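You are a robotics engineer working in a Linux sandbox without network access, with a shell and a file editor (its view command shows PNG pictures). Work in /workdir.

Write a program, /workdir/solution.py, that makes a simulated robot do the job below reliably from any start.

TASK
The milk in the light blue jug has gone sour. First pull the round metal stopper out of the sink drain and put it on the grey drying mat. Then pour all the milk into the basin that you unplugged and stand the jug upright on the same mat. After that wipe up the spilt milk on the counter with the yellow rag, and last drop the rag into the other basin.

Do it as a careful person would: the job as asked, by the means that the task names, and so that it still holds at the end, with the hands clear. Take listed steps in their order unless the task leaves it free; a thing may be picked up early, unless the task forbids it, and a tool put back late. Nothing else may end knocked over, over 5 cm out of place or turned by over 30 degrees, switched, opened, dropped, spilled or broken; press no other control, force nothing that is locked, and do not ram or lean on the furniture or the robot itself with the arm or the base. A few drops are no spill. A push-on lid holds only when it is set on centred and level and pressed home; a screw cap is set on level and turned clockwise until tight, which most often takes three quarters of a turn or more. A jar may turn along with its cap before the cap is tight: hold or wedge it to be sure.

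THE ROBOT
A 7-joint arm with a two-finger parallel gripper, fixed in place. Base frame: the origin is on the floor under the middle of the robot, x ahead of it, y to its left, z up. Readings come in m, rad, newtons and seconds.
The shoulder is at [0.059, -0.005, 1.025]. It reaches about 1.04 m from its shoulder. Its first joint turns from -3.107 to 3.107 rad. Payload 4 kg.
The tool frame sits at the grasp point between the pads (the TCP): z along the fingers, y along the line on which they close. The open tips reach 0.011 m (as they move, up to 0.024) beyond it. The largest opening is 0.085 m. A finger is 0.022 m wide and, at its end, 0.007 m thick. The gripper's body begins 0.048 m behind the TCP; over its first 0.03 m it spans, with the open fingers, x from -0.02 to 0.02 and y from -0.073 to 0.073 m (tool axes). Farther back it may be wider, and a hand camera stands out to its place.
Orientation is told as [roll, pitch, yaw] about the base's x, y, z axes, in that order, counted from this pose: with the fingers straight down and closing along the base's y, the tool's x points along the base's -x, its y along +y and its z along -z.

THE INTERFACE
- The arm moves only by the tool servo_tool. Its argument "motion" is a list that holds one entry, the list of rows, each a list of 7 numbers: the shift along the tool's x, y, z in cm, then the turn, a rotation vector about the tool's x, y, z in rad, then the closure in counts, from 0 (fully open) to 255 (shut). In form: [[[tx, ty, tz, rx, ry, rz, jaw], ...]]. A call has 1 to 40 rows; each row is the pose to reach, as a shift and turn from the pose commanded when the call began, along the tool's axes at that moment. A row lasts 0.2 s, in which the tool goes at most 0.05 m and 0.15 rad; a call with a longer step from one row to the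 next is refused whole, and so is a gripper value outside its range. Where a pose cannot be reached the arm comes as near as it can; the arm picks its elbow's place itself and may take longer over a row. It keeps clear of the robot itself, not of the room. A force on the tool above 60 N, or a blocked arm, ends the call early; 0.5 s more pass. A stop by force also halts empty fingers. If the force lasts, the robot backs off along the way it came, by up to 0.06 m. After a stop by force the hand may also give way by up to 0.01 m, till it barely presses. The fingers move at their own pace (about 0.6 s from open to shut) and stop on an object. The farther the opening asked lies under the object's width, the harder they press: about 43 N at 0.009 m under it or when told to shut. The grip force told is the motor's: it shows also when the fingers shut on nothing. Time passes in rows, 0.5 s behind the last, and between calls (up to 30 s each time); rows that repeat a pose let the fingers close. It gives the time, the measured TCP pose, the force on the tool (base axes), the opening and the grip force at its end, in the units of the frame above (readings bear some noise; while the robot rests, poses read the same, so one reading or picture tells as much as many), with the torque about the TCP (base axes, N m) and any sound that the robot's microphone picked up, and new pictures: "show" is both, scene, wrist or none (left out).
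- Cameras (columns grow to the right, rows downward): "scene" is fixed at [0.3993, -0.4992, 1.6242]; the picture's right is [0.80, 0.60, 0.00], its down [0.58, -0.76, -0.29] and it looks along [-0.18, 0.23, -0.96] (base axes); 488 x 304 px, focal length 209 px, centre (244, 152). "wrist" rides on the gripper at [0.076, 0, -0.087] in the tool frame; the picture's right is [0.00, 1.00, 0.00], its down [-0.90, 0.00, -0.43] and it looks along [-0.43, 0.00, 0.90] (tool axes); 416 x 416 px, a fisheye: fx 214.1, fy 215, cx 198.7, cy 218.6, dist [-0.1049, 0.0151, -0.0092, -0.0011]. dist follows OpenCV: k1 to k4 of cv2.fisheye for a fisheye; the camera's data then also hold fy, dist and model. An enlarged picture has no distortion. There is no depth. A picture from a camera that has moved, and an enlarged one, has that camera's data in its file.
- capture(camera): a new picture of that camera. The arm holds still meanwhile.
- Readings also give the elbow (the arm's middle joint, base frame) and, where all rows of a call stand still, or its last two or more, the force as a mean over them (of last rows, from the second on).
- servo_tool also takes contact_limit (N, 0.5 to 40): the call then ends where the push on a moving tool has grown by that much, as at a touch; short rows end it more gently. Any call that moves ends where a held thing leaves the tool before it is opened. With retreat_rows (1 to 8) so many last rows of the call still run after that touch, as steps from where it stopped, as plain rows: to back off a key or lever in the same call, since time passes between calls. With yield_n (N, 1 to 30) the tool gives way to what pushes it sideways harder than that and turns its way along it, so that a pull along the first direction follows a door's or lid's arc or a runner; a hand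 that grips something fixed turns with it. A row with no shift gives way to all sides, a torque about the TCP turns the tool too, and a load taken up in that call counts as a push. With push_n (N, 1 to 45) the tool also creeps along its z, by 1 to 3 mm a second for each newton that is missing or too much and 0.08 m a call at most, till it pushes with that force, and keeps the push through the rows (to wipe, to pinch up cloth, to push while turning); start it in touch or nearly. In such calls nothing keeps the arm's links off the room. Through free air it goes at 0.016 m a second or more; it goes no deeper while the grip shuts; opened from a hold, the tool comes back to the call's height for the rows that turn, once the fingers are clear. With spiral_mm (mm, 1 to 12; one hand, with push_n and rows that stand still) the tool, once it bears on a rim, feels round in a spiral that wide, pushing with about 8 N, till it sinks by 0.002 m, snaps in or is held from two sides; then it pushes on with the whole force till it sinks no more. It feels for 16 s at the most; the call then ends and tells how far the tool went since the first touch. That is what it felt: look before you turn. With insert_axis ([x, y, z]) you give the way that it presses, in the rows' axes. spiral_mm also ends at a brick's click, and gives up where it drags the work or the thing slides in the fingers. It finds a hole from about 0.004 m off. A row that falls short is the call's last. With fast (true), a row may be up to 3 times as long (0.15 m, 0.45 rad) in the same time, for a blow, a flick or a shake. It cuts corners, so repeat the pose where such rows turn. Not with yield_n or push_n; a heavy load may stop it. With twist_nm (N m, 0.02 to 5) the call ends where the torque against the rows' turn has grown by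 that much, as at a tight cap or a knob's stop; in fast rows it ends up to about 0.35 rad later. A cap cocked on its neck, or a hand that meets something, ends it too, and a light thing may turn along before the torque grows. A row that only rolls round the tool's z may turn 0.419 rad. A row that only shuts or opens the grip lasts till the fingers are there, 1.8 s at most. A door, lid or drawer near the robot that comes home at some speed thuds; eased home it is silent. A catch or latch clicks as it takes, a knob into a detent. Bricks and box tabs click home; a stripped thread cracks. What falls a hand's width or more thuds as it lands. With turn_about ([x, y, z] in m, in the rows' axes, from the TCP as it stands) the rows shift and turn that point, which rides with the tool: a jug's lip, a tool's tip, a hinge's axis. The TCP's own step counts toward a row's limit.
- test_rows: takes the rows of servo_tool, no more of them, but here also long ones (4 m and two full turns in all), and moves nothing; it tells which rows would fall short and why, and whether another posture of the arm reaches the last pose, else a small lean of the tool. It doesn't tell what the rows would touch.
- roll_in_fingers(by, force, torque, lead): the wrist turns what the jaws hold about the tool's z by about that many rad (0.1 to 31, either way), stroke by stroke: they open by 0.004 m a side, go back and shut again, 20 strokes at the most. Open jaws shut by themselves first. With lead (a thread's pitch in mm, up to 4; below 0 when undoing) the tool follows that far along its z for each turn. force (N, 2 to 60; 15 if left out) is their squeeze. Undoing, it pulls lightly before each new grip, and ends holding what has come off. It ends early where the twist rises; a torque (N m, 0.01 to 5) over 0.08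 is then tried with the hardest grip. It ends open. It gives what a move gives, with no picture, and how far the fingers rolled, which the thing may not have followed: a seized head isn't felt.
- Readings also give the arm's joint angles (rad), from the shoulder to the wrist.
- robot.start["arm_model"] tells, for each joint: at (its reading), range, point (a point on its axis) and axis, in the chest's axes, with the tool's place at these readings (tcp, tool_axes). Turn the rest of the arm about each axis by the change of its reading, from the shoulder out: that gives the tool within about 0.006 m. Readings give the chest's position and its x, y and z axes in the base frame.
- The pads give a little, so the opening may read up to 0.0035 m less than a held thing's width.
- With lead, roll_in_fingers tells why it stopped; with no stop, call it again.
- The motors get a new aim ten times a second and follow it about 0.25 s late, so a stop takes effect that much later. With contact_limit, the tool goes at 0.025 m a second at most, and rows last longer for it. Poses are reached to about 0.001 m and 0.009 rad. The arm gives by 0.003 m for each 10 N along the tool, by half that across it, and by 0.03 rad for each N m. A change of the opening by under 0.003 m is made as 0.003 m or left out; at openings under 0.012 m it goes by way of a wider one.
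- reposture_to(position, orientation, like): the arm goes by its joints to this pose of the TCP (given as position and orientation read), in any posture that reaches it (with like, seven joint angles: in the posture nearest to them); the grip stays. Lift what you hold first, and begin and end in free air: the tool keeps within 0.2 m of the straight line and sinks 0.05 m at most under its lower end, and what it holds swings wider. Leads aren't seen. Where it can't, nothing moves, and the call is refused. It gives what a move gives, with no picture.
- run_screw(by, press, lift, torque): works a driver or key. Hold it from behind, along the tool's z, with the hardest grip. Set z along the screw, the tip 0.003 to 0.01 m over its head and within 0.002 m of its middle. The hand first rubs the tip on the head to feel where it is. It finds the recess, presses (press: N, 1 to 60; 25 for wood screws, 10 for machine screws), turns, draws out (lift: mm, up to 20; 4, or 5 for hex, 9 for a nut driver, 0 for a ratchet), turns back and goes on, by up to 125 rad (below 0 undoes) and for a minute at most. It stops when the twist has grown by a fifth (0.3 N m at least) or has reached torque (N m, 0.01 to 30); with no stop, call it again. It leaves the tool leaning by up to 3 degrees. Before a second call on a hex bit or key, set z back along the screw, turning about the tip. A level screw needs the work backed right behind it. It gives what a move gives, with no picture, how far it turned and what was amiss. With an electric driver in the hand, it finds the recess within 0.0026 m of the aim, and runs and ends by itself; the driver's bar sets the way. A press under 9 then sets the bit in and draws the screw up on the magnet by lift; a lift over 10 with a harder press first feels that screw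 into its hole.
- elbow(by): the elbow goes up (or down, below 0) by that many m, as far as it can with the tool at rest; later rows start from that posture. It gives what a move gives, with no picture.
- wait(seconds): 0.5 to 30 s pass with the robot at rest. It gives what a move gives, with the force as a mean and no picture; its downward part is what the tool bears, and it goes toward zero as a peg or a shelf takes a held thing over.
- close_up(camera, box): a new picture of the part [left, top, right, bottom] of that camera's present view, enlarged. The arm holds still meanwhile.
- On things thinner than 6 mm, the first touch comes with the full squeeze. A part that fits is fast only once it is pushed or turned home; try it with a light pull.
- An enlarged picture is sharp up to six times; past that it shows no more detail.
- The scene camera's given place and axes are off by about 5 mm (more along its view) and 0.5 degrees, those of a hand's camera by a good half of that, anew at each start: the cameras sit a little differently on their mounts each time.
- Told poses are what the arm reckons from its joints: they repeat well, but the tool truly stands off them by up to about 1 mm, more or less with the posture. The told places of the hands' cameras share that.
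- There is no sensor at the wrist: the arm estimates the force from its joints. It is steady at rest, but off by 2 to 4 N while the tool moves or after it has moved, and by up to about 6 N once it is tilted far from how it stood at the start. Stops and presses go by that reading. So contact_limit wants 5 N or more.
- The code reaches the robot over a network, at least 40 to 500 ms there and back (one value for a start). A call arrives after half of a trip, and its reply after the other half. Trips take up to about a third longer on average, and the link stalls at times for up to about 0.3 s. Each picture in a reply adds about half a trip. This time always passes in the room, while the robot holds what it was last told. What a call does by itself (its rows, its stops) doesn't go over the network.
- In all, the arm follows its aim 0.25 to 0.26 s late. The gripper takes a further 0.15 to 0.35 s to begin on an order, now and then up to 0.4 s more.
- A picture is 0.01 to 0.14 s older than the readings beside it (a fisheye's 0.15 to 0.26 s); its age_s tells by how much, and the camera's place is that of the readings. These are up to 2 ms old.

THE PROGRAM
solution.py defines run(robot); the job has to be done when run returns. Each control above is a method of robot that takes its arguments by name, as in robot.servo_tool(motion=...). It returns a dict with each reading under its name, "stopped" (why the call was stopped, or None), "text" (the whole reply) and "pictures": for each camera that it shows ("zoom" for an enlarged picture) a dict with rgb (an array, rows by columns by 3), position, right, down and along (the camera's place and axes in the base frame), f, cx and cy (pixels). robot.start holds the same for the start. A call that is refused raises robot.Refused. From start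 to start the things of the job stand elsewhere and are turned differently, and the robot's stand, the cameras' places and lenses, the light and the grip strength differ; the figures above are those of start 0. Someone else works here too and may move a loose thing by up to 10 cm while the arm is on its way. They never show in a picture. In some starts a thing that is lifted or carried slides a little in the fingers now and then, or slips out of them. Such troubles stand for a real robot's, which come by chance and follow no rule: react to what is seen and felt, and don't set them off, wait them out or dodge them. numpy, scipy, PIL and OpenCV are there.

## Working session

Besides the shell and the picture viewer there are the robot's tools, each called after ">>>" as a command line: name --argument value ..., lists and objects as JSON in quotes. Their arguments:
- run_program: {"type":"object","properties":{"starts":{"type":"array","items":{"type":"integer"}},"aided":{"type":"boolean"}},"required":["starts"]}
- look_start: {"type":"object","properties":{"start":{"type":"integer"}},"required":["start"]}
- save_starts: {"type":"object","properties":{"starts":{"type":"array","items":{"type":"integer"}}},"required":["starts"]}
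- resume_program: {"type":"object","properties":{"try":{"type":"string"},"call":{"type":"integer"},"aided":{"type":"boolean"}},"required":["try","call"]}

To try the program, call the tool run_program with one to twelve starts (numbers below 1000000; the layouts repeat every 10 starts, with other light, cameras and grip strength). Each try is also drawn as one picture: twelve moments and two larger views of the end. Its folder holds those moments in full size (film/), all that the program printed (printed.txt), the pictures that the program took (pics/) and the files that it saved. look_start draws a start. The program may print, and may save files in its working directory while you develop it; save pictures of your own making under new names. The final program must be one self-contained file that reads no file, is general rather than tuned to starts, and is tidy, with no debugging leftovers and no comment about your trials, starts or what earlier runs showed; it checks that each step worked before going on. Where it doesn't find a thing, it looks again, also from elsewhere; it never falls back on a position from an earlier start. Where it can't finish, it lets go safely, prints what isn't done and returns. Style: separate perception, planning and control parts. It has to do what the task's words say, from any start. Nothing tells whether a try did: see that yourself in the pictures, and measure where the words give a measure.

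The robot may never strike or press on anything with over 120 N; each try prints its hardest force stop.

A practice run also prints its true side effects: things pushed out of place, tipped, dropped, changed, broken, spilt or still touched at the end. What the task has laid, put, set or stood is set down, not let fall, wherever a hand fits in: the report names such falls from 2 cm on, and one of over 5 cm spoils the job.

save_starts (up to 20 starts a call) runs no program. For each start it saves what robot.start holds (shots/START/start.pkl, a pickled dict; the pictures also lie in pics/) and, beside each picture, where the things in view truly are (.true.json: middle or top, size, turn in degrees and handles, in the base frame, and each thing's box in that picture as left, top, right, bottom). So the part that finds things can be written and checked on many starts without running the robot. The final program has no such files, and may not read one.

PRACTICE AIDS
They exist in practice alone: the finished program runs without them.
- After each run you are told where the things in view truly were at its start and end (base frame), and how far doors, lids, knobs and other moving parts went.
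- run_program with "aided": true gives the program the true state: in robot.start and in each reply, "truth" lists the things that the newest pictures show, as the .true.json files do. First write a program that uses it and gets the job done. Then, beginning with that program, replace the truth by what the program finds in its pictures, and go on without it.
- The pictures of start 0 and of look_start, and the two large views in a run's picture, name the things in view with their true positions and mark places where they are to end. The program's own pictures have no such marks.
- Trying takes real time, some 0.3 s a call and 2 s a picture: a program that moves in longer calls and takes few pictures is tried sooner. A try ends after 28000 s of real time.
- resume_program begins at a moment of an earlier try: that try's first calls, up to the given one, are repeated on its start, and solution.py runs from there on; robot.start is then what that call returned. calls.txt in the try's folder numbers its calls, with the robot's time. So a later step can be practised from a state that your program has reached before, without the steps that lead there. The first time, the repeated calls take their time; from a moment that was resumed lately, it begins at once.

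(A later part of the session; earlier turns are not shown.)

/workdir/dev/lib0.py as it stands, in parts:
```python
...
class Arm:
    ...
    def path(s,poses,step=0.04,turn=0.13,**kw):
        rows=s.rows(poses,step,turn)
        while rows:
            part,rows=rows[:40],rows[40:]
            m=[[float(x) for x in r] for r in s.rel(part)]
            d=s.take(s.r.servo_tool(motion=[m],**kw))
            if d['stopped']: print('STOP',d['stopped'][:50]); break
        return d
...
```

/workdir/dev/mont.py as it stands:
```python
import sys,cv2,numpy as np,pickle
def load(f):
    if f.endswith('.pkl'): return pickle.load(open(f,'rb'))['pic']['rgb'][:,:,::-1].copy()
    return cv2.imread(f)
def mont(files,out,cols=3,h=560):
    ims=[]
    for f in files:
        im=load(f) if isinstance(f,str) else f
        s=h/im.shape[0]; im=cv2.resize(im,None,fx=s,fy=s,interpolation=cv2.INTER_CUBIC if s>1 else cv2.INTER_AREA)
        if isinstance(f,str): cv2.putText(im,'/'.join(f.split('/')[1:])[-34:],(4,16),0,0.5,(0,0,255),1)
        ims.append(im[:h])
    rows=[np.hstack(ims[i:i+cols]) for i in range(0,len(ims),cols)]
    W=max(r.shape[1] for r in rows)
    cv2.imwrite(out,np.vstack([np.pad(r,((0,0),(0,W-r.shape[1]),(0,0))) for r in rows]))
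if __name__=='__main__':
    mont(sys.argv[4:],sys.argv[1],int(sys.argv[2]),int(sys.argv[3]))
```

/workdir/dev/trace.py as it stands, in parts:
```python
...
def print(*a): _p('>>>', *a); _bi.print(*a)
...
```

View /workdir/v/a.png

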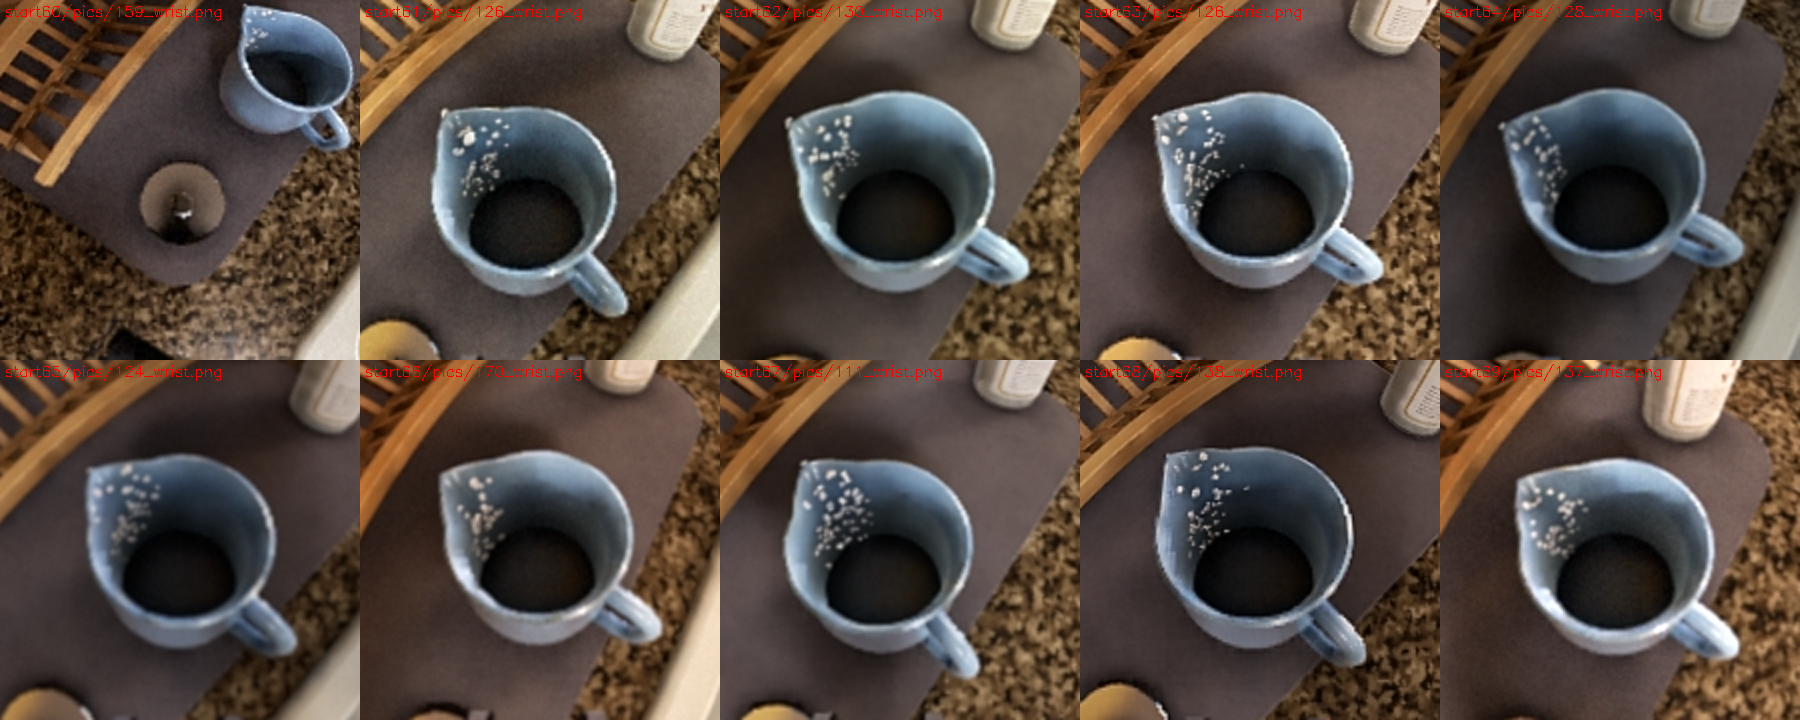

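```bash
cd /workdir; cmp solution.py runs/024_start66/solution.py && echo same
```

```text
same
```

>>> run_program --starts '[7310,48271,90212,155533,271834,333905,420646,518977,687128,940359]' --aided false

```text
start 7310: the program ran to its end; ended at 462 s after 208 calls; force stops 0; side effects: none; picture: runs/025_start7310/film.png
truly, at the start (base frame, m): sink stopper middle [0.38, -0.493, 0.742], turned -45.0 degrees; drying mat middle [0.763, -0.092, 0.917], turned -46.0 degrees; milk jug middle [0.502, 0.153, 0.975], turned 9.0 degrees; washing-up sink middle [0.38, -0.493, 0.811], turned -45.0 degrees; yellow rag middle [0.176, -0.566, 0.915], its own corners [[0.098, -0.528, 0.884], [0.207, -0.639, 0.881], [0.253, -0.602, 0.896], [0.145, -0.49, 0.894]], 47% lying open; disposer sink middle [0.101, -0.772, 0.824], turned -45.0 degrees
truly, at the end (base frame, m): sink stopper middle [0.538, -0.084, 0.935], turned -11.0 degrees; drying mat middle [0.763, -0.092, 0.917], turned -46.0 degrees; milk jug middle [0.625, -0.191, 0.979], turned -147.0 degrees; washing-up sink middle [0.38, -0.493, 0.811], turned -45.0 degrees; yellow rag middle [0.092, -0.664, 0.759], its own corners [[0.086, -0.721, 0.749], [0.153, -0.648, 0.749], [0.105, -0.611, 0.747], [0.05, -0.632, 0.748]], 46% lying open; disposer sink middle [0.101, -0.772, 0.824], turned -45.0 degrees; loofah scrubber middle [0.259, -0.646, 0.938]
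truly, parts that move: faucet lever turns from 0 (shut) to 28 (open) degrees: -0 at the start, -0 to -0 on the way, -0 at the end; faucet spout turns from -45 (shut) to 45 (open) degrees: 33 at the start, 33 to 33 on the way, 33 at the end; range front right burner dial turns from 0 (shut) to 240 (open) degrees: 0 at the start, 0 to 0 on the way, 0 at the end; range back right burner dial turns from 0 (shut) to 240 (open) degrees: 0 at the start, 0 to 0 on the way, 0 at the end; faucet mixer turns from -40 (shut) to 40 (open) degrees: 30 at the start, 30 to 30 on the way, 30 at the end; disposer plate turns from 0 (shut) to 360 (open) degrees: 0 at the start, 0 to 0 on the way, 0 at the end; narrow drawer slides from 0 (shut) to 420 (open) mm: 0 at the start, 0 to 0 on the way, 0 at the end; hand soap pump slides from 0 (shut) to 13 (open) mm: -0 at the start, -0 to -0 on the way, -0 at the end
All steps are done.

start 48271: the program ran to its end; ended at 381 s after 193 calls; force stops 0; side effects: none; picture: runs/025_start48271/film.png
truly, at the start (base frame, m): sink stopper middle [0.617, 0.12, 0.742], turned 0.0 degrees; drying mat middle [0.646, 0.615, 0.917], turned -1.0 degrees; milk jug middle [0.239, 0.554, 0.975], turned 0.0 degrees; washing-up sink middle [0.617, 0.12, 0.811], turned 0.0 degrees; yellow rag middle [0.524, -0.076, 0.915], its own corners [[0.443, -0.104, 0.884], [0.598, -0.106, 0.881], [0.604, -0.047, 0.896], [0.448, -0.044, 0.894]], 47% lying open; disposer sink middle [0.617, -0.275, 0.824], turned 0.0 degrees
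truly, at the end (base frame, m): sink stopper middle [0.478, 0.458, 0.935], turned 8.0 degrees; drying mat middle [0.646, 0.615, 0.917], turned -1.0 degrees; milk jug middle [0.623, 0.436, 0.979], turned -91.0 degrees; washing-up sink middle [0.617, 0.12, 0.811], turned 0.0 degrees; yellow rag middle [0.525, -0.2, 0.761], its own corners [[0.544, -0.256, 0.748], [0.555, -0.136, 0.748], [0.489, -0.166, 0.748], [0.502, -0.221, 0.748]], 44% lying open; disposer sink middle [0.617, -0.275, 0.824], turned 0.0 degrees; loofah scrubber middle [0.64, -0.074, 0.938]; faucet lever middle [0.833, -0.075, 1.063], turned to -0.0 degrees (shut 0.0, open 28.0); faucet spout middle [0.824, -0.085, 1.008], turned to 33.0 degrees (shut -45.0, open 45.0)
truly, parts that move: faucet lever turns from 0 (shut) to 28 (open) degrees: -0 at the start, -0 to -0 on the way, -0 at the end; faucet spout turns from -45 (shut) to 45 (open) degrees: 33 at the start, 33 to 33 on the way, 33 at the end; faucet mixer turns from -40 (shut) to 40 (open) degrees: 30 at the start, 30 to 30 on the way, 30 at the end; disposer plate turns from 0 (shut) to 360 (open) degrees: 0 at the start, 0 to 0 on the way, 0 at the end; narrow drawer slides from 0 (shut) to 420 (open) mm: 0 at the start, 0 to 0 on the way, 0 at the end; range front right burner dial turns from 0 (shut) to 240 (open) degrees: 0 at the start, 0 to 0 on the way, 0 at the end; hand soap pump slides from 0 (shut) to 13 (open) mm: -0 at the start, -0 to -0 on the way, -0 at the end
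All steps are done.

start 90212: the program ran to its end; ended at 528 s after 258 calls; force stops 0; side effects: none; picture: runs/025_start90212/film.png
truly, at the start (base frame, m): sink stopper middle [0.451, -0.493, 0.742], turned -45.0 degrees; drying mat middle [0.867, -0.059, 0.917], turned -46.0 degrees; milk jug middle [0.549, 0.107, 0.975], turned -52.0 degrees; washing-up sink middle [0.451, -0.493, 0.811], turned -45.0 degrees; yellow rag middle [0.246, -0.566, 0.915], its own corners [[0.169, -0.528, 0.884], [0.278, -0.639, 0.881], [0.324, -0.602, 0.896], [0.215, -0.49, 0.894]], 47% lying open; disposer sink middle [0.171, -0.772, 0.824], turned -45.0 degrees; loofah scrubber middle [0.33, -0.646, 0.938]
truly, at the end (base frame, m): sink stopper middle [0.644, -0.06, 0.935], turned -16.0 degrees; drying mat middle [0.867, -0.059, 0.917], turned -46.0 degrees; milk jug middle [0.736, -0.165, 0.979], turned -143.0 degrees; washing-up sink middle [0.451, -0.493, 0.811], turned -45.0 degrees; yellow rag middle [0.167, -0.655, 0.759], its own corners [[0.15, -0.725, 0.748], [0.232, -0.635, 0.749], [0.182, -0.608, 0.748], [0.129, -0.63, 0.748]], 47% lying open; disposer sink middle [0.171, -0.772, 0.824], turned -45.0 degrees; loofah scrubber middle [0.33, -0.646, 0.938]
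truly, parts that move: faucet lever turns from 0 (shut) to 28 (open) degrees: -0 at the start, -0 to -0 on the way, -0 at the end; range front right burner dial turns from 0 (shut) to 240 (open) degrees: 0 at the start, 0 to 0 on the way, 0 at the end; range back right burner dial turns from 0 (shut) to 240 (open) degrees: 0 at the start, 0 to 0 on the way, 0 at the end; faucet spout turns from -45 (shut) to 45 (open) degrees: 33 at the start, 33 to 33 on the way, 33 at the end; faucet mixer turns from -40 (shut) to 40 (open) degrees: 30 at the start, 30 to 30 on the way, 30 at the end; disposer plate turns from 0 (shut) to 360 (open) degrees: 0 at the start, 0 to 0 on the way, 0 at the end; narrow drawer slides from 0 (shut) to 420 (open) mm: 0 at the start, 0 to 0 on the way, 0 at the end; lighter trigger slides from 0 (shut) to 8 (open) mm: -0 at the start, -0 to -0 on the way, -0 at the end
Setback: there is still milk in the jug
All steps are done.

start 155533: the program ran to its end; ended at 393 s after 193 calls; force stops 0; side effects: none; picture: runs/025_start155533/film.png
truly, at the start (base frame, m): sink stopper middle [0.717, 0.02, 0.742], turned 0.0 degrees; drying mat middle [0.705, 0.581, 0.917], turned -1.0 degrees; milk jug middle [0.312, 0.562, 0.975], turned 1.0 degrees; washing-up sink middle [0.717, 0.02, 0.811], turned 0.0 degrees; yellow rag middle [0.624, -0.176, 0.915], its own corners [[0.543, -0.204, 0.884], [0.698, -0.206, 0.881], [0.704, -0.147, 0.896], [0.548, -0.144, 0.894]], 47% lying open; disposer sink middle [0.717, -0.375, 0.824], turned 0.0 degrees
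truly, at the end (base frame, m): sink stopper middle [0.536, 0.424, 0.935], turned 18.0 degrees; drying mat middle [0.705, 0.581, 0.917], turned -1.0 degrees; milk jug middle [0.682, 0.416, 0.979], turned -89.0 degrees; washing-up sink middle [0.717, 0.02, 0.811], turned 0.0 degrees; yellow rag middle [0.628, -0.297, 0.758], its own corners [[0.684, -0.36, 0.75], [0.659, -0.234, 0.748], [0.585, -0.269, 0.748], [0.593, -0.308, 0.747]], 49% lying open; disposer sink middle [0.717, -0.375, 0.824], turned 0.0 degrees; loofah scrubber middle [0.74, -0.174, 0.938]
truly, parts that move: faucet spout turns from -45 (shut) to 45 (open) degrees: 33 at the start, 33 to 33 on the way, 33 at the end; faucet lever turns from 0 (shut) to 28 (open) degrees: -0 at the start, -0 to -0 on the way, -0 at the end; faucet mixer turns from -40 (shut) to 40 (open) degrees: 30 at the start, 30 to 30 on the way, 30 at the end; first sink cabinet door turns from 0 (shut) to 90 (open) degrees: 0 at the start, 0 to 0 on the way, 0 at the end; narrow drawer slides from 0 (shut) to 420 (open) mm: 0 at the start, 0 to 0 on the way, 0 at the end; disposer plate turns from 0 (shut) to 360 (open) degrees: 0 at the start, 0 to 0 on the way, 0 at the end; hand soap pump slides from 0 (shut) to 13 (open) mm: -0 at the start, -0 to -0 on the way, -0 at the end
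All steps are done.

start 271834: the program ran to its end; ended at 389 s after 208 calls; force stops 0; side effects: none; picture: runs/025_start271834/film.png
truly, at the start (base frame, m): sink stopper middle [0.451, -0.422, 0.742], turned -45.0 degrees; drying mat middle [0.858, -0.129, 0.917], turned -46.0 degrees; milk jug middle [0.52, 0.197, 0.975], turned 170.0 degrees; washing-up sink middle [0.451, -0.422, 0.811], turned -45.0 degrees; yellow rag middle [0.246, -0.495, 0.915], its own corners [[0.169, -0.457, 0.884], [0.278, -0.569, 0.881], [0.324, -0.531, 0.896], [0.215, -0.419, 0.894]], 47% lying open; disposer sink middle [0.171, -0.701, 0.824], turned -45.0 degrees
truly, at the end (base frame, m): sink stopper middle [0.631, -0.126, 0.935], turned -23.0 degrees; drying mat middle [0.858, -0.129, 0.917], turned -46.0 degrees; milk jug middle [0.72, -0.23, 0.979], turned -134.0 degrees; washing-up sink middle [0.451, -0.422, 0.811], turned -45.0 degrees; yellow rag middle [0.165, -0.588, 0.759], its own corners [[0.162, -0.651, 0.749], [0.227, -0.579, 0.748], [0.15, -0.526, 0.748], [0.125, -0.57, 0.749]], 43% lying open; disposer sink middle [0.171, -0.701, 0.824], turned -45.0 degrees; loofah scrubber middle [0.33, -0.575, 0.938]
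truly, parts that move: faucet lever turns from 0 (shut) to 28 (open) degrees: -0 at the start, -0 to -0 on the way, -0 at the end; faucet spout turns from -45 (shut) to 45 (open) degrees: 33 at the start, 33 to 33 on the way, 33 at the end; faucet mixer turns from -40 (shut) to 40 (open) degrees: 30 at the start, 30 to 30 on the way, 30 at the end; disposer plate turns from 0 (shut) to 360 (open) degrees: 0 at the start, 0 to 0 on the way, 0 at the end; narrow drawer slides from 0 (shut) to 420 (open) mm: 0 at the start, 0 to 0 on the way, 0 at the end; hand soap pump slides from 0 (shut) to 13 (open) mm: -0 at the start, -0 to -0 on the way, -0 at the end
All steps are done.

start 333905: the program ran to its end; ended at 390 s after 192 calls; force stops 0; side effects: none; picture: runs/025_start333905/film.png
truly, at the start (base frame, m): sink stopper middle [0.617, 0.22, 0.742], turned 0.0 degrees; drying mat middle [0.699, 0.715, 0.917], turned -1.0 degrees; milk jug middle [0.224, 0.686, 0.975], turned -141.0 degrees; washing-up sink middle [0.617, 0.22, 0.811], turned 0.0 degrees; yellow rag middle [0.524, 0.024, 0.915], its own corners [[0.443, -0.004, 0.884], [0.598, -0.006, 0.881], [0.604, 0.053, 0.896], [0.448, 0.056, 0.894]], 47% lying open; disposer sink middle [0.617, -0.175, 0.824], turned 0.0 degrees; loofah scrubber middle [0.64, 0.026, 0.938]
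truly, at the end (base frame, m): sink stopper middle [0.54, 0.552, 0.935], turned -1.0 degrees; drying mat middle [0.699, 0.715, 0.917], turned -1.0 degrees; milk jug middle [0.685, 0.546, 0.979], turned -89.0 degrees; washing-up sink middle [0.617, 0.22, 0.811], turned 0.0 degrees; yellow rag middle [0.532, -0.095, 0.756], its own corners [[0.477, -0.078, 0.748], [0.51, -0.126, 0.749], [0.55, -0.149, 0.748], [0.595, -0.066, 0.748]], 47% lying open; disposer sink middle [0.617, -0.175, 0.824], turned 0.0 degrees; loofah scrubber middle [0.64, 0.026, 0.938]; faucet lever middle [0.833, 0.025, 1.063], turned to -0.0 degrees (shut 0.0, open 28.0); faucet spout middle [0.824, 0.015, 1.008], turned to 33.0 degrees (shut -45.0, open 45.0)
truly, parts that move: faucet lever turns from 0 (shut) to 28 (open) degrees: -0 at the start, -0 to -0 on the way, -0 at the end; faucet spout turns from -45 (shut) to 45 (open) degrees: 33 at the start, 33 to 33 on the way, 33 at the end; faucet mixer turns from -40 (shut) to 40 (open) degrees: 30 at the start, 30 to 30 on the way, 30 at the end; first sink cabinet door turns from 0 (shut) to 90 (open) degrees: 0 at the start, 0 to 0 on the way, 0 at the end; narrow drawer slides from 0 (shut) to 420 (open) mm: 0 at the start, 0 to 0 on the way, 0 at the end; disposer plate turns from 0 (shut) to 360 (open) degrees: 0 at the start, 0 to 0 on the way, 0 at the end
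All steps are done.

start 420646: the program ran to its end; ended at 402 s after 207 calls; force stops 0; side effects: none; picture: runs/025_start420646/film.png
truly, at the start (base frame, m): sink stopper middle [0.38, -0.422, 0.742], turned -45.0 degrees; drying mat middle [0.762, -0.104, 0.917], turned -46.0 degrees; milk jug middle [0.405, 0.192, 0.975], turned 47.0 degrees; washing-up sink middle [0.38, -0.422, 0.811], turned -45.0 degrees; yellow rag middle [0.176, -0.495, 0.915], its own corners [[0.098, -0.457, 0.884], [0.207, -0.569, 0.881], [0.253, -0.531, 0.896], [0.145, -0.419, 0.894]], 47% lying open; disposer sink middle [0.101, -0.701, 0.824], turned -45.0 degrees
truly, at the end (base frame, m): sink stopper middle [0.533, -0.094, 0.935], turned -17.0 degrees; drying mat middle [0.762, -0.104, 0.917], turned -46.0 degrees; milk jug middle [0.623, -0.212, 0.979], turned -143.0 degrees; washing-up sink middle [0.38, -0.422, 0.811], turned -45.0 degrees; yellow rag middle [0.1, -0.584, 0.755], its own corners [[0.14, -0.648, 0.75], [0.167, -0.593, 0.748], [0.113, -0.552, 0.749], [0.053, -0.563, 0.747]], 50% lying open; disposer sink middle [0.101, -0.701, 0.824], turned -45.0 degrees; loofah scrubber middle [0.259, -0.576, 0.938]; faucet lever middle [0.395, -0.712, 1.063], turned to -0.0 degrees (shut 0.0, open 28.0)
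truly, parts that move: faucet lever turns from 0 (shut) to 28 (open) degrees: -0 at the start, -0 to -0 on the way, -0 at the end; faucet spout turns from -45 (shut) to 45 (open) degrees: 33 at the start, 33 to 33 on the way, 33 at the end; faucet mixer turns from -40 (shut) to 40 (open) degrees: 30 at the start, 30 to 30 on the way, 30 at the end; range front right burner dial turns from 0 (shut) to 240 (open) degrees: 0 at the start, 0 to 0 on the way, 0 at the end; disposer plate turns from 0 (shut) to 360 (open) degrees: 0 at the start, 0 to 0 on the way, 0 at the end; narrow drawer slides from 0 (shut) to 420 (open) mm: 0 at the start, 0 to 0 on the way, 0 at the end
All steps are done.

start 518977: the program ran to its end; ended at 370 s after 183 calls; force stops 0; side effects: none; picture: runs/025_start518977/film.png
truly, at the start (base frame, m): sink stopper middle [0.617, -0.08, 0.742], turned 0.0 degrees; drying mat middle [0.605, 0.498, 0.917], turned -1.0 degrees; milk jug middle [0.225, 0.475, 0.975], turned -71.0 degrees; washing-up sink middle [0.617, -0.08, 0.811], turned 0.0 degrees; yellow rag middle [0.524, -0.276, 0.915], its own corners [[0.443, -0.304, 0.884], [0.598, -0.306, 0.881], [0.604, -0.247, 0.896], [0.448, -0.244, 0.894]], 47% lying open; disposer sink middle [0.617, -0.475, 0.824], turned 0.0 degrees
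truly, at the end (base frame, m): sink stopper middle [0.438, 0.341, 0.935], turned 26.0 degrees; drying mat middle [0.605, 0.498, 0.917], turned -1.0 degrees; milk jug middle [0.572, 0.323, 0.979], turned -117.0 degrees; washing-up sink middle [0.617, -0.08, 0.811], turned 0.0 degrees; yellow rag middle [0.523, -0.399, 0.757], its own corners [[0.585, -0.461, 0.748], [0.546, -0.339, 0.749], [0.5, -0.353, 0.748], [0.498, -0.428, 0.749]], 51% lying open; disposer sink middle [0.617, -0.475, 0.824], turned 0.0 degrees; loofah scrubber middle [0.64, -0.274, 0.938]
truly, parts that move: range front right burner dial turns from 0 (shut) to 240 (open) degrees: 0 at the start, 0 to 0 on the way, 0 at the end; faucet lever turns from 0 (shut) to 28 (open) degrees: -0 at the start, -0 to -0 on the way, -0 at the end; faucet spout turns from -45 (shut) to 45 (open) degrees: 33 at the start, 33 to 33 on the way, 33 at the end; faucet mixer turns from -40 (shut) to 40 (open) degrees: 30 at the start, 30 to 30 on the way, 30 at the end; first sink cabinet door turns from 0 (shut) to 90 (open) degrees: 0 at the start, 0 to 0 on the way, 0 at the end; disposer plate turns from 0 (shut) to 360 (open) degrees: 0 at the start, 0 to 0 on the way, 0 at the end; narrow drawer slides from 0 (shut) to 420 (open) mm: 0 at the start, 0 to 0 on the way, 0 at the end; hand soap pump slides from 0 (shut) to 13 (open) mm: -0 at the start, -0 to -0 on the way, -0 at the end
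All steps are done.

start 687128: the program ran to its end; ended at 428 s after 205 calls; force stops 0; side effects: none; picture: runs/025_start687128/film.png
truly, at the start (base frame, m): sink stopper middle [0.617, 0.12, 0.742], turned 0.0 degrees; drying mat middle [0.605, 0.663, 0.917], turned -1.0 degrees; milk jug middle [0.276, 0.624, 0.975], turned 112.0 degrees; washing-up sink middle [0.617, 0.12, 0.811], turned 0.0 degrees; yellow rag middle [0.524, -0.076, 0.915], its own corners [[0.443, -0.104, 0.884], [0.598, -0.106, 0.881], [0.604, -0.047, 0.896], [0.448, -0.044, 0.894]], 47% lying open; disposer sink middle [0.617, -0.275, 0.824], turned 0.0 degrees
truly, at the end (base frame, m): sink stopper middle [0.449, 0.501, 0.935], turned 7.0 degrees; drying mat middle [0.605, 0.663, 0.917], turned -1.0 degrees; milk jug middle [0.595, 0.491, 0.979], turned -88.0 degrees; washing-up sink middle [0.617, 0.12, 0.811], turned 0.0 degrees; yellow rag middle [0.529, -0.192, 0.76], its own corners [[0.575, -0.236, 0.748], [0.568, -0.139, 0.748], [0.487, -0.153, 0.748], [0.486, -0.207, 0.748]], 43% lying open; disposer sink middle [0.617, -0.275, 0.824], turned 0.0 degrees; loofah scrubber middle [0.64, -0.074, 0.938]; faucet lever middle [0.833, -0.075, 1.063], turned to -0.0 degrees (shut 0.0, open 28.0); faucet spout middle [0.824, -0.085, 1.008], turned to 33.0 degrees (shut -45.0, open 45.0)
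truly, parts that move: faucet lever turns from 0 (shut) to 28 (open) degrees: -0 at the start, -0 to -0 on the way, -0 at the end; faucet spout turns from -45 (shut) to 45 (open) degrees: 33 at the start, 33 to 33 on the way, 33 at the end; faucet mixer turns from -40 (shut) to 40 (open) degrees: 30 at the start, 30 to 30 on the way, 30 at the end; narrow drawer slides from 0 (shut) to 420 (open) mm: 0 at the start, 0 to 0 on the way, 0 at the end; disposer plate turns from 0 (shut) to 360 (open) degrees: 0 at the start, 0 to 0 on the way, 0 at the end
All steps are done.

start 940359: the program ran to its end; ended at 405 s after 209 calls; force stops 0; side effects: none; picture: runs/025_start940359/film.png
truly, at the start (base frame, m): sink stopper middle [0.567, -0.13, 0.742], turned 0.0 degrees; drying mat middle [0.555, 0.436, 0.917], turned -1.0 degrees; milk jug middle [0.215, 0.422, 0.975], turned 90.0 degrees; washing-up sink middle [0.567, -0.13, 0.811], turned 0.0 degrees; yellow rag middle [0.474, -0.326, 0.915], its own corners [[0.393, -0.354, 0.884], [0.548, -0.356, 0.881], [0.554, -0.297, 0.896], [0.398, -0.294, 0.894]], 47% lying open; disposer sink middle [0.567, -0.525, 0.824], turned 0.0 degrees; loofah scrubber middle [0.59, -0.324, 0.938]
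truly, at the end (base frame, m): sink stopper middle [0.439, 0.275, 0.935], turned 35.0 degrees; drying mat middle [0.555, 0.436, 0.917], turned -1.0 degrees; milk jug middle [0.579, 0.265, 0.979], turned -106.0 degrees; washing-up sink middle [0.567, -0.13, 0.811], turned 0.0 degrees; yellow rag middle [0.482, -0.444, 0.759], its own corners [[0.478, -0.486, 0.749], [0.516, -0.393, 0.748], [0.437, -0.412, 0.749], [0.438, -0.458, 0.748]], 42% lying open; disposer sink middle [0.567, -0.525, 0.824], turned 0.0 degrees; loofah scrubber middle [0.59, -0.324, 0.938]; faucet lever middle [0.783, -0.325, 1.063], turned to -0.0 degrees (shut 0.0, open 28.0)
truly, parts that move: faucet lever turns from 0 (shut) to 28 (open) degrees: -0 at the start, -0 to -0 on the way, -0 at the end; faucet spout turns from -45 (shut) to 45 (open) degrees: 33 at the start, 33 to 33 on the way, 33 at the end; faucet mixer turns from -40 (shut) to 40 (open) degrees: 30 at the start, 30 to 30 on the way, 30 at the end; range front right burner dial turns from 0 (shut) to 240 (open) degrees: 0 at the start, 0 to 0 on the way, 0 at the end; first sink cabinet door turns from 0 (shut) to 90 (open) degrees: 0 at the start, 0 to 0 on the way, 0 at the end; disposer plate turns from 0 (shut) to 360 (open) degrees: 0 at the start, 0 to 0 on the way, 0 at the end; narrow drawer slides from 0 (shut) to 420 (open) mm: 0 at the start, 0 to 0 on the way, 0 at the end
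All steps are done.
```

```bash
cd /workdir; python3 - <<'E'
import sys; sys.path.insert(0,'dev')
from mont import mont
import cv2,glob,json,numpy as np
p=sorted(glob.glob('runs/025_start90212/pics/*_wrist.png'))
print([f[-13:-10] for f in p])
fs=[f for f in p if 95<=int(f[-13:-10])<=200]
print(len(fs))
mont(fs[:12]+fs[-12:] if len(fs)>24 else fs,'v/a.png',6,330)
E
```

```text
['000', '005', '009', '012', '016', '020', '023', '027', '035', '040', '046', '050', '065', '070', '074', '087', '090', '094', '102', '106', '114', '118', '128', '133', '137', '147', '150', '161', '164', '167', '175', '178', '186', '189', '198', '203', '207', '210', '213', '216', '219', '222', '226', '229', '232', '238', '241', '245', '248', '252', '262', '269', '276', '283', '286', '294', '298']
17
```

View /workdir/v/a.png

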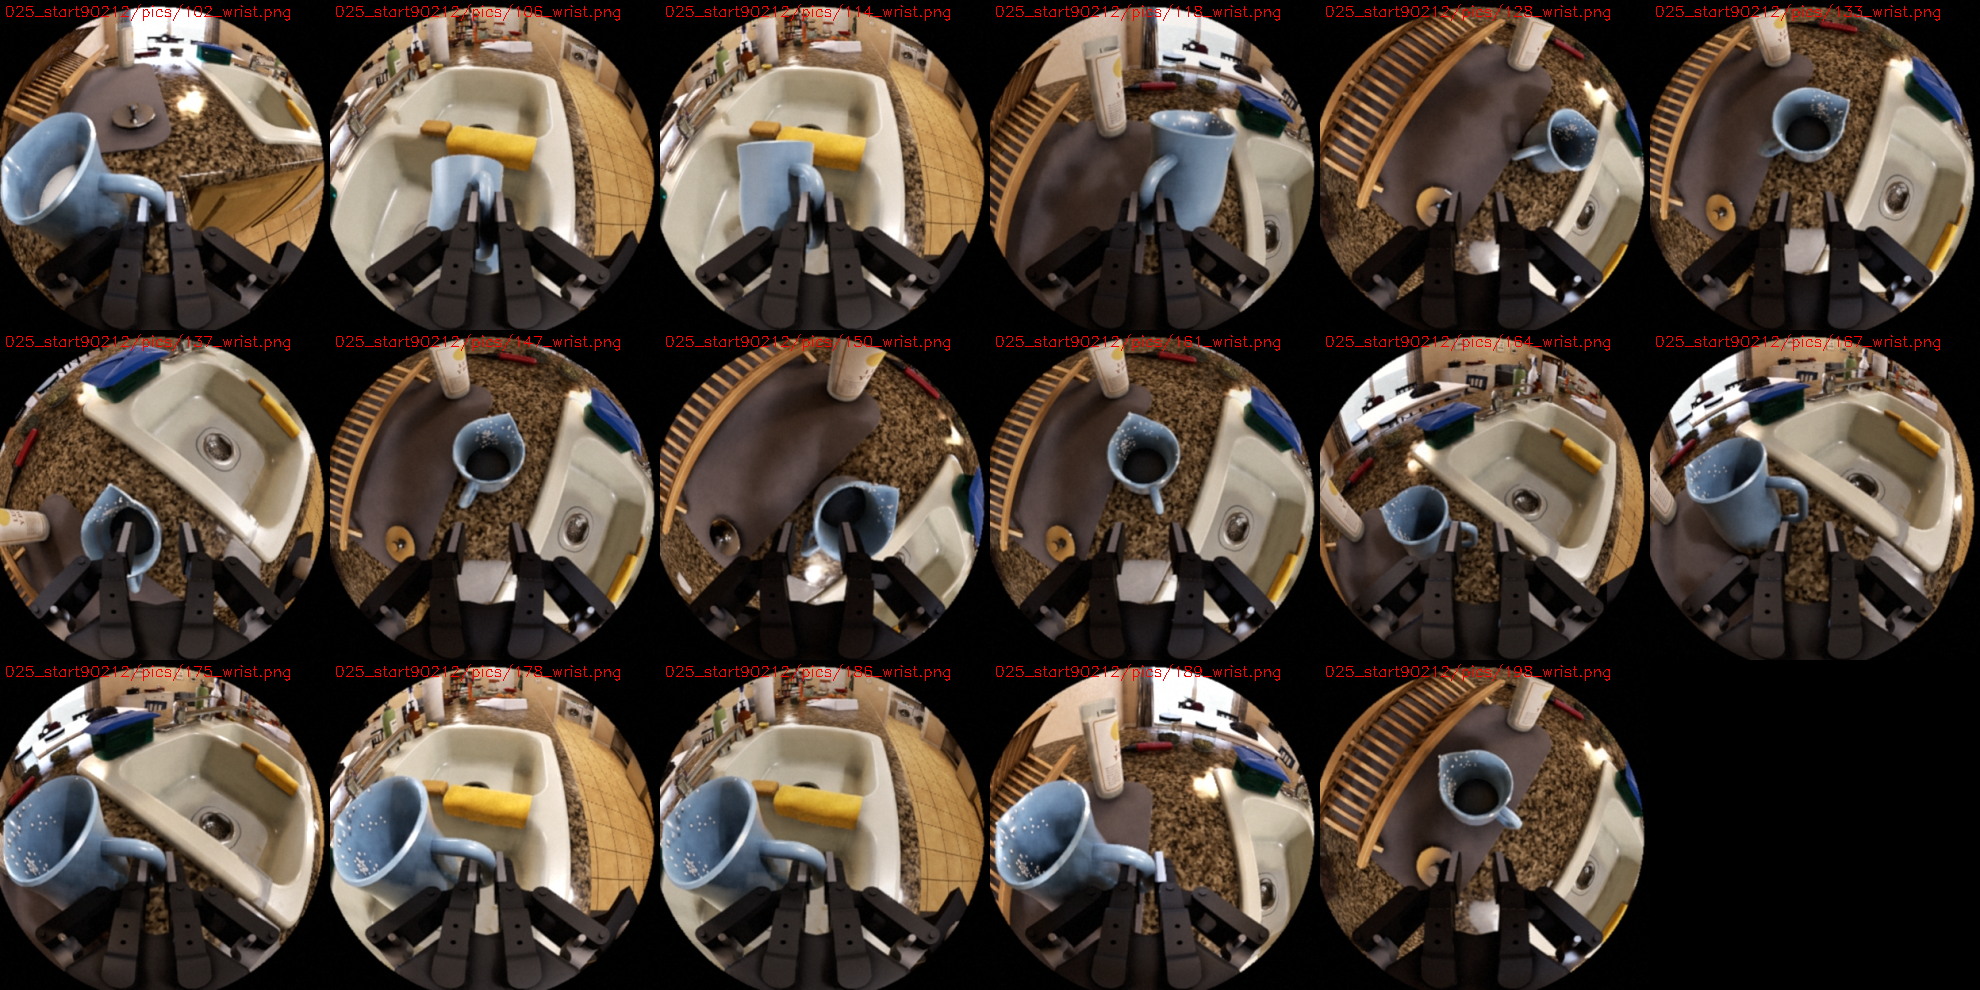

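```bash
cd /workdir; sed -n 520,702p solution.py
```

```text
    return np.percentile(inside, 80) - np.percentile(around, 70) if inside.size and around.size else 0.0


def find_rag(views, counter):
    """Points on top of the rag, from yellow patches that agree between views on a level near the counter."""
    masks = [yellow_mask(view) for view in views]
    best, best_score = None, 0
    middle = np.mean([view.pose.p for view in views], 0)
    for z in counter + np.arange(-0.19, 0.05, 0.01):
        grid = Grid(at_height(middle, z), 0.9, 0.008)
        shown = yellow = 0
        for view, mask in zip(views, masks):
            steep = grid.distances(view.pose.p) * (counter - z) < 0.11 * (view.pose.p[2] - z)  # sees into a basin
            shown = shown + steep * view.sample(view.usable, grid.points)
            yellow = yellow + steep * view.sample(mask, grid.points)
        for blob in blobs((yellow > 1.5) & (yellow > 0.55 * shown), 0.002 / grid.cell ** 2)[:1]:
            halo = morph(blob, cv2.MORPH_DILATE, 6)
            score = np.sum(yellow[blob] ** 2) / np.sum((yellow * shown)[halo])
            if score > best_score:
                best, best_score = grid.points[blob], score
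    return best


def shows_rag(view, point):
    """Whether a view shows the rag at a point."""
    return view.sample(yellow_mask(view), Grid(point, 0.012, 0.003).points).mean() > 0.7


def jug_mesh():
    """Corner points (faces x 4 x 3) of the jug's wall, spout, mouth and handle in the jug frame."""
    def faces(net):
        return np.stack([net[:-1, :-1], net[:-1, 1:], net[1:, 1:], net[1:, :-1]], 2).reshape(-1, 4, 3)

    angles = np.linspace(-math.pi, math.pi, 61)
    heights, radii = np.array(JUG_WALL).T[..., None]
    spout = np.clip(1 - (math.pi - np.abs(angles)) / radians(38), 0, 1) ** 1.4
    radii = radii + (-JUG_LIP[0] - radii[-1]) * spout * np.clip((heights - 0.07) / (JUG_HEIGHT - 0.07), 0, 1) ** 2
    wall = np.dstack([radii * np.cos(angles), radii * np.sin(angles), heights + 0 * angles])
    wall = np.concatenate([wall, wall[-1:] * UP])
    path = np.array([(x, 0.0, z) for x, z in HANDLE_PATH])
    outward = np.cross(np.gradient(path, axis=0), [0, 1, 0])
    outward /= np.linalg.norm(outward, axis=1, keepdims=True)
    around = np.linspace(0, 2 * math.pi, 11)[:, None]
    tube = path[:, None] + HANDLE_WIDTH / 2 * (outward[:, None] * np.cos(around) + np.sin(around) * [0, 1, 0])
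    return np.concatenate([faces(wall), faces(tube)])


JUG_MESH = jug_mesh()
JugFit = namedtuple('JugFit', 'pose quality')


def blueness(view):
    rgb = blur(view.rgb, 1.0)
    return (rgb[..., 2] - rgb[..., 0]) / (rgb[..., 2] + rgb[..., 0] + 40)


def jug_candidates(views, centre, half, counter, count=3):
    """Places on the counter over which the views show a light blue ring of the jug's size."""
    grid = Grid(at_height(centre, counter + JUG_HEIGHT), half, 0.004)
    steps = np.arange(-18, 19) * grid.cell
    distance = np.hypot(*np.meshgrid(steps, steps))
    rim, outside = np.float32(abs(distance - 0.04) < 0.004), np.float32(abs(distance - 0.06) < 0.008)
    total, weight = np.zeros((2, *grid.points.shape[:2]))
    for view in views:
        blue = blueness(view)
        light_blue = view.sample(np.clip(blue - 0.03, 0, 0.2) * (blue < 0.33) * view.usable, grid.points)
        seen = view.sample(view.usable, grid.points)
        share, around = (cv2.filter2D(seen, -1, k / k.sum()) for k in (rim, outside))
        total += cv2.filter2D(light_blue, -1, rim / rim.sum())
        total -= cv2.filter2D(light_blue, -1, outside / outside.sum()) * share / np.maximum(around, 0.3)
        weight += share
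    score = total / (weight + 0.5)
    places = []
    while len(places) < count and score.max() > 0.008:
        places.append(at_height(grid.best(score), counter))
        score[grid.distances(places[-1]) < 0.06] = 0
    return places


def jug_outline(view, pose):
    """The jug's visible outline at a pose: pixels, outward normals and the jug points behind them."""
    corners = view.project(pose.apply(JUG_MESH))
    mask = np.zeros((2 * view.shape[0], 2 * view.shape[1]), np.uint8)
    for face in np.round((2 * corners + 0.5) * 8).astype(np.int32):
        cv2.fillConvexPoly(mask, face, 1, cv2.LINE_8, 3)
    soft = blur(cv2.resize(np.float32(mask), view.shape[::-1], interpolation=cv2.INTER_AREA), 1.2)
    edge = (soft > 0.5) & ~morph(soft > 0.5, cv2.MORPH_ERODE, 1) & morph(view.usable, cv2.MORPH_ERODE, 2)
    edge[:3] = edge[-3:] = edge[:, :3] = edge[:, -3:] = False
    slope = np.dstack(np.gradient(soft)[::-1])[edge]
    steepness = np.maximum(np.linalg.norm(slope, axis=1, keepdims=True), 0.05)
    normals = -slope / steepness
    pixels = pixels_of(edge) + normals * ((soft[edge][:, None] - 0.5) / steepness - 0.25)
    nearest = spatial.cKDTree(corners.reshape(-1, 2)).query(pixels)[1]
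    return pixels, normals, JUG_MESH.reshape(-1, 3)[nearest]


def blue_edges(blue, pixels, normals, reach, width):
    """Along each normal: the offset of the strongest step from blue to not blue, and its height."""
    offsets = np.arange(-reach - 3 * width, reach + 3 * width + 0.01, 0.5)
    line = np.float32(pixels[:, None] + normals[:, None] * offsets[:, None])
    profile = cv2.remap(blue, line[..., 0], line[..., 1], cv2.INTER_LINEAR, borderMode=cv2.BORDER_REPLICATE)
    step = -5 * width * ndimage.gaussian_filter1d(profile, 2 * width, axis=1, order=1)
    inside = ndimage.shift(ndimage.gaussian_filter1d(profile, width, axis=1), (0, 3 * width), order=0, mode='nearest')
    step *= np.clip((inside + 0.08) / 0.12, 0, 1)
    best = np.argmax(step * np.exp(-0.5 * (offsets / reach) ** 2) * (np.abs(offsets) <= reach), axis=1)
    return offsets[best], step[np.arange(len(best)), best]


def refine_jug(view, pose, reaches, may_tilt=False):
    """Fit the jug's outline to the blue edges, searching within each reach in turn."""
    blue = blueness(view)
    middle = UP * JUG_HEIGHT * 0.7

    def changed(start, x):
        rotation = turn(np.r_[x[4:], x[3]] if may_tilt else UP * x[3]) @ start.R
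        return Pose(start.apply(middle) + x[:3] - rotation @ middle, rotation)

    quality = 0.0
    for reach in reaches:
        scale = view.focal[0] / np.linalg.norm(pose.apply(middle) - view.pose.p)
        pixels, normals, points = jug_outline(view, pose)
        if len(pixels) < 0.12 * scale:
            return JugFit(pose, 0.0)
        offsets, steps = blue_edges(blue, pixels, normals, max(2.0, reach * scale), max(1.0, 0.0006 * scale))
        weights = np.clip(steps / 0.12, 0, 1) * (steps > 0.03)
        before = view.project(pose.apply(points))
        spread = np.array([0.01, 0.01, 0.004, 0.2, 0.1, 0.1][:6 if may_tilt else 4])

        def misfit(x):
            moved = view.project(changed(pose, x).apply(points)) - before
            return (np.sum(moved * normals, 1) - offsets) / scale

        x = optimize.least_squares(lambda x: np.r_[weights * misfit(x), 0.001 * x / spread], 0 * spread,
                                   loss='cauchy', f_scale=0.15 * reach + 0.0002, x_scale=spread, max_nfev=15).x
        quality = float(np.mean((np.abs(misfit(x)) < 0.0012) & (steps > 0.04)))
        pose = changed(pose, x)
    return JugFit(pose, quality)


def fit_standing_jug(view, place):
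    """The pose of a jug that stands near a place, with its handle in any direction."""
    blue = blur(blueness(view), 1.0)
    rim = refine_jug(view, upright(place, bearing(view.pose.p - place)), (0.012, 0.006)).pose
    marks = np.array([(x, 0, 0.098) for x in (0.056, 0.061, 0.066, 0.071)] + [(0.073, 0, 0.08), (0.073, 0, 0.06)]
                     + [(x, 0, JUG_HEIGHT) for x in (-0.049, -0.051, -0.053)] * 2)
    yaws = np.radians(np.arange(0, 360, 3))
    points = np.array([upright(rim.p, yaw).apply(marks) for yaw in yaws])
    seen = view.sample(view.usable, points)
    score = np.sum(view.sample(np.clip(blue, -0.1, 0.1), points) * seen, 1)
    score = ndimage.gaussian_filter1d(score, 1, mode='wrap') - ndimage.gaussian_filter1d(score, 7, mode='wrap')
    peaks = np.flatnonzero(score == ndimage.maximum_filter1d(score, 15, mode='wrap'))

    def best_fit(poses):
        return max((refine_jug(view, pose, (0.006, 0.004, 0.003)) for pose in poses), key=lambda fit: fit.quality)

    jug = best_fit(upright(rim.p, yaws[i]) for i in sorted(peaks, key=lambda i: -score[i])[:3]).pose
    return best_fit(upright(jug.p, jug.yaw + flip) for flip in np.radians([0, 165, 180, 195]))  # handle or spout


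def fit_held_jug(view, jug, tool):
    """The pose of the jug in the fingers, near an expected one; it can swing about the handle and between the pads."""
    def fit(round_bar, between_pads):
        swing = turn(between_pads * tool.R[:, 1]) @ turn(round_bar * jug.R[:, 2])
        start = Pose(bar + swing @ (jug.p - bar), swing @ jug.R)
        return refine_jug(view, start, (0.012, 0.008, 0.006, 0.004, 0.003), may_tilt=True)

    bar = jug.apply(HANDLE_BAR)
    plain = fit(0, 0)
    if plain.quality > 0.6:
        return plain
    swings = itertools.product(np.radians([-16, 0, 16]), repeat=2)
    return max((fit(*swing) for swing in swings), key=lambda swung: swung.quality)


def holds_milk(view, jug):
    """Seen from above, milk is about as bright as the jug's inner rim; the bare bottom is much darker."""
    def level(radii, height):
        rings = [[radius * heading(angle) + UP * height for angle in np.arange(0, 6.28, 0.15)] for radius in radii]
        return np.median(brightness(view.sample(view.rgb, jug.apply(rings))))

    return level((0.006, 0.012, 0.018, 0.024), 0.02) > 0.4 * level((0.04,), 0.112)
```

```bash
cd /workdir; sed -n 1225,1362p solution.py; awk '$1>=78 && $1<=112 {printf "%s:%s:%s  ", $1,$2,$4}' runs/025_start90212/calls.txt
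```

```text
        arm, spot = self.arm, self.stopper_spot()
        down = self.plan.knob_grasp(spot, along_mat=True)
        over = down.shifted(0.06 * UP)
        self.stopper = spot
        arm.move([Pose(at_height(arm.pose.p, over.p[2]), arm.pose.R), over, down.shifted(0.025 * UP)])
        if arm.feel(down.shifted(-0.012 * UP), 6) and arm.pose.p[2] > down.p[2] + 0.006:
            arm.feel(down.shifted(-0.012 * UP), 8)
        arm.grip(ROUND_KNOB)
        arm.rise(0.1)

    # The jug

    def empty_jug(self):
        jug, full = self.locate_jug()
        if full or not self.stands_on_mat(jug):
            for _ in range(5):
                if self.plan.handle_is_handy(jug) or self.stands_on_mat(jug):
                    break
                self.turn_jug(jug)
                jug, _ = self.locate_jug()
            grip = self.take_jug(jug)
            grip = self.pour(grip)
            self.put_jug_on_mat(grip)
            jug, full = self.locate_jug()
            if full or not self.stands_on_mat(jug):
                raise Setback('there is still milk in the jug' if full else 'the jug does not stand on the mat')

    def stands_on_mat(self, jug):
        return self.share_on_mat(jug.p, JUG_WALL[0][1]) > 0.85

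    def locate_jug(self):
        """The pose of the standing jug, and whether there is milk in it."""
        for place in self.jug_places:
            view = self.look_down(place + 0.1 * UP, 0.21)
            for candidate in jug_candidates([view], place, 0.16, place[2], count=2):
                fit = fit_standing_jug(view, candidate)
                if fit.quality > 0.5:
                    self.jug_places = [at_height(fit.pose.p, place[2])]
                    return upright(self.jug_places[0], fit.pose.yaw), holds_milk(view, fit.pose)
        raise self.not_found('the jug')

    def recheck_jug(self, jug):
        """The jug's pose as seen from where the hand is now, provided that it has hardly changed."""
        fit = refine_jug(self.look(), jug, (0.008, 0.004, 0.003))
        if fit.quality < 0.4 or apart(fit.pose.p, jug.p) > 0.012 or abs(wrap(fit.pose.yaw - jug.yaw)) > 0.2:
            raise Setback('the jug is not where it was')
        return upright(at_height(fit.pose.p, jug.p[2]), fit.pose.yaw)

    def turn_jug(self, jug):
        arm = self.arm
        over, *stroke = self.plan.jug_turn(jug)
        arm.jaw = self.release = ROUND_WALL
        self.travel(over)
        shift = self.recheck_jug(jug).p - jug.p
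        stroke = [pose.shifted(shift) for pose in stroke]
        arm.move([stroke[0].shifted(0.045 * UP)])
        if arm.feel(stroke[0]) and arm.feel(stroke[0]):
            raise Setback('the fingers met the jug\'s rim')
        arm.grip(SHUT)
        arm.move(stroke[1:], STEADY)
        arm.grip(ROUND_WALL)
        arm.rise(0.07, STEADY)

    def take_jug(self, jug):
        """Lift the jug by its handle; returns the tool's pose in the jug's frame."""
        arm = self.arm
        arm.jaw = self.release = ROUND_HANDLE
        self.travel(self.plan.handle_approach(jug)[0])
        jug = self.recheck_jug(jug)
        arm.move(self.plan.handle_approach(jug)[1:2], STEADY)
        jug = self.recheck_jug(jug)
        _, before, at = self.plan.handle_approach(jug)
        arm.move([before], STEADY)
        if arm.feel(at) and arm.feel(at):
            raise Setback('the fingers did not get round the handle')
        arm.move([jug @ HANDLE_GRIP], GENTLE)
        arm.grip(SHUT)
        grip = jug.inverse() @ arm.pose
        arm.rise(0.015, GENTLE)
        if abs(arm.width - HANDLE_WIDTH) > 0.002:
            raise Setback('the fingers do not hold the straight part of the handle')
        return self.check_grip(grip)

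    def check_grip(self, grip):
        """The tool's pose in the frame of the held jug, corrected if that has slid in the fingers."""
        view = self.look()
        if not self.arm.holding:
            raise Setback('the jug has left the fingers')
        fit = fit_held_jug(view, self.arm.pose @ grip.inverse(), self.arm.pose)
        seen = fit.pose.inverse() @ self.arm.pose
        distance, angle = gap(grip, seen)
        if fit.quality < 0.45 or (distance < 0.008 and angle < radians(6)):
            return grip
        if gap(HANDLE_GRIP, seen)[1] > radians(25):
            raise Setback('the jug has swung in the fingers')
        return seen

    def pour(self, grip):
        """Carry the jug to the unplugged basin, empty it and bring it upright again."""
        def tilting(first, last, step):
            return [plan.pouring(self.drain, tilt) @ grip for tilt in np.arange(first, last + step / 2, step)]

        arm, plan = self.arm, self.plan
        way = plan.jug_to_basin(arm.pose @ grip.inverse(), self.drain, self.stopper_spot())
        arm.move([jug @ grip for jug in way], STEADY)
        grip = self.check_grip(grip)
        arm.move(tilting(0, 39, 3) + tilting(40, 115, 1.5))
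        arm.wait(4)
        arm.move(tilting(115, 0, -5))
        return self.check_grip(grip)

    def put_jug_on_mat(self, grip):
        arm, plan = self.arm, self.plan
        spot = plan.mat_spot(self.mat_grid, self.mat, self.drain, taken=self.stopper) + MAT_THICKNESS * UP
        jug = plan.jug_on_mat(spot, grip)
        arm.move([(jug @ grip).shifted(0.055 * UP)], STEADY)
        self.jug_places.insert(0, spot)
        down = jug @ self.check_grip(grip)
        arm.move([down.shifted(0.015 * UP)], STEADY)
        if arm.feel(down.shifted(-0.003 * UP), 6) and arm.pose.p[2] > down.p[2] + 0.005:
            arm.feel(down.shifted(-0.003 * UP), 8)
        arm.grip(ROUND_HANDLE)
        over, before, at = plan.handle_approach(jug)
        arm.move([at], GENTLE)
        arm.move([before, over], STEADY)

    # The rag

    def wipe(self):
        if self.spill is None:
            self.spill = self.locate_spill()
        if not self.arm.holding:
            self.take_rag()
        self.wipe_up()

    def locate_spill(self):
        spill = find_spill(self.search(), self.counter_grid(0.003))
        if spill is not None:
78:153.1:servo_tool  79:154.4:servo_tool  80:155.8:servo_tool  81:157.0:wait  82:157.2:capture  83:165.0:servo_tool  84:166.2:wait  85:166.5:capture  86:176.6:servo_tool  87:182.7:servo_tool  88:187.4:wait  89:193.0:servo_tool  90:194.2:wait  91:194.5:capture  92:200.9:servo_tool  93:202.2:wait  94:202.5:capture  95:204.4:servo_tool  96:205.9:servo_tool  97:207.4:servo_tool  98:209.5:servo_tool  99:210.8:servo_tool  100:213.0:servo_tool  101:216.0:servo_tool  102:217.3:wait  103:217.6:capture  104:219.0:servo_tool  105:220.6:servo_tool  106:222.5:servo_tool  107:223.8:wait  108:224.0:capture  109:229.1:servo_tool  110:230.3:wait  111:230.6:capture  112:231.7:servo_tool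  
```

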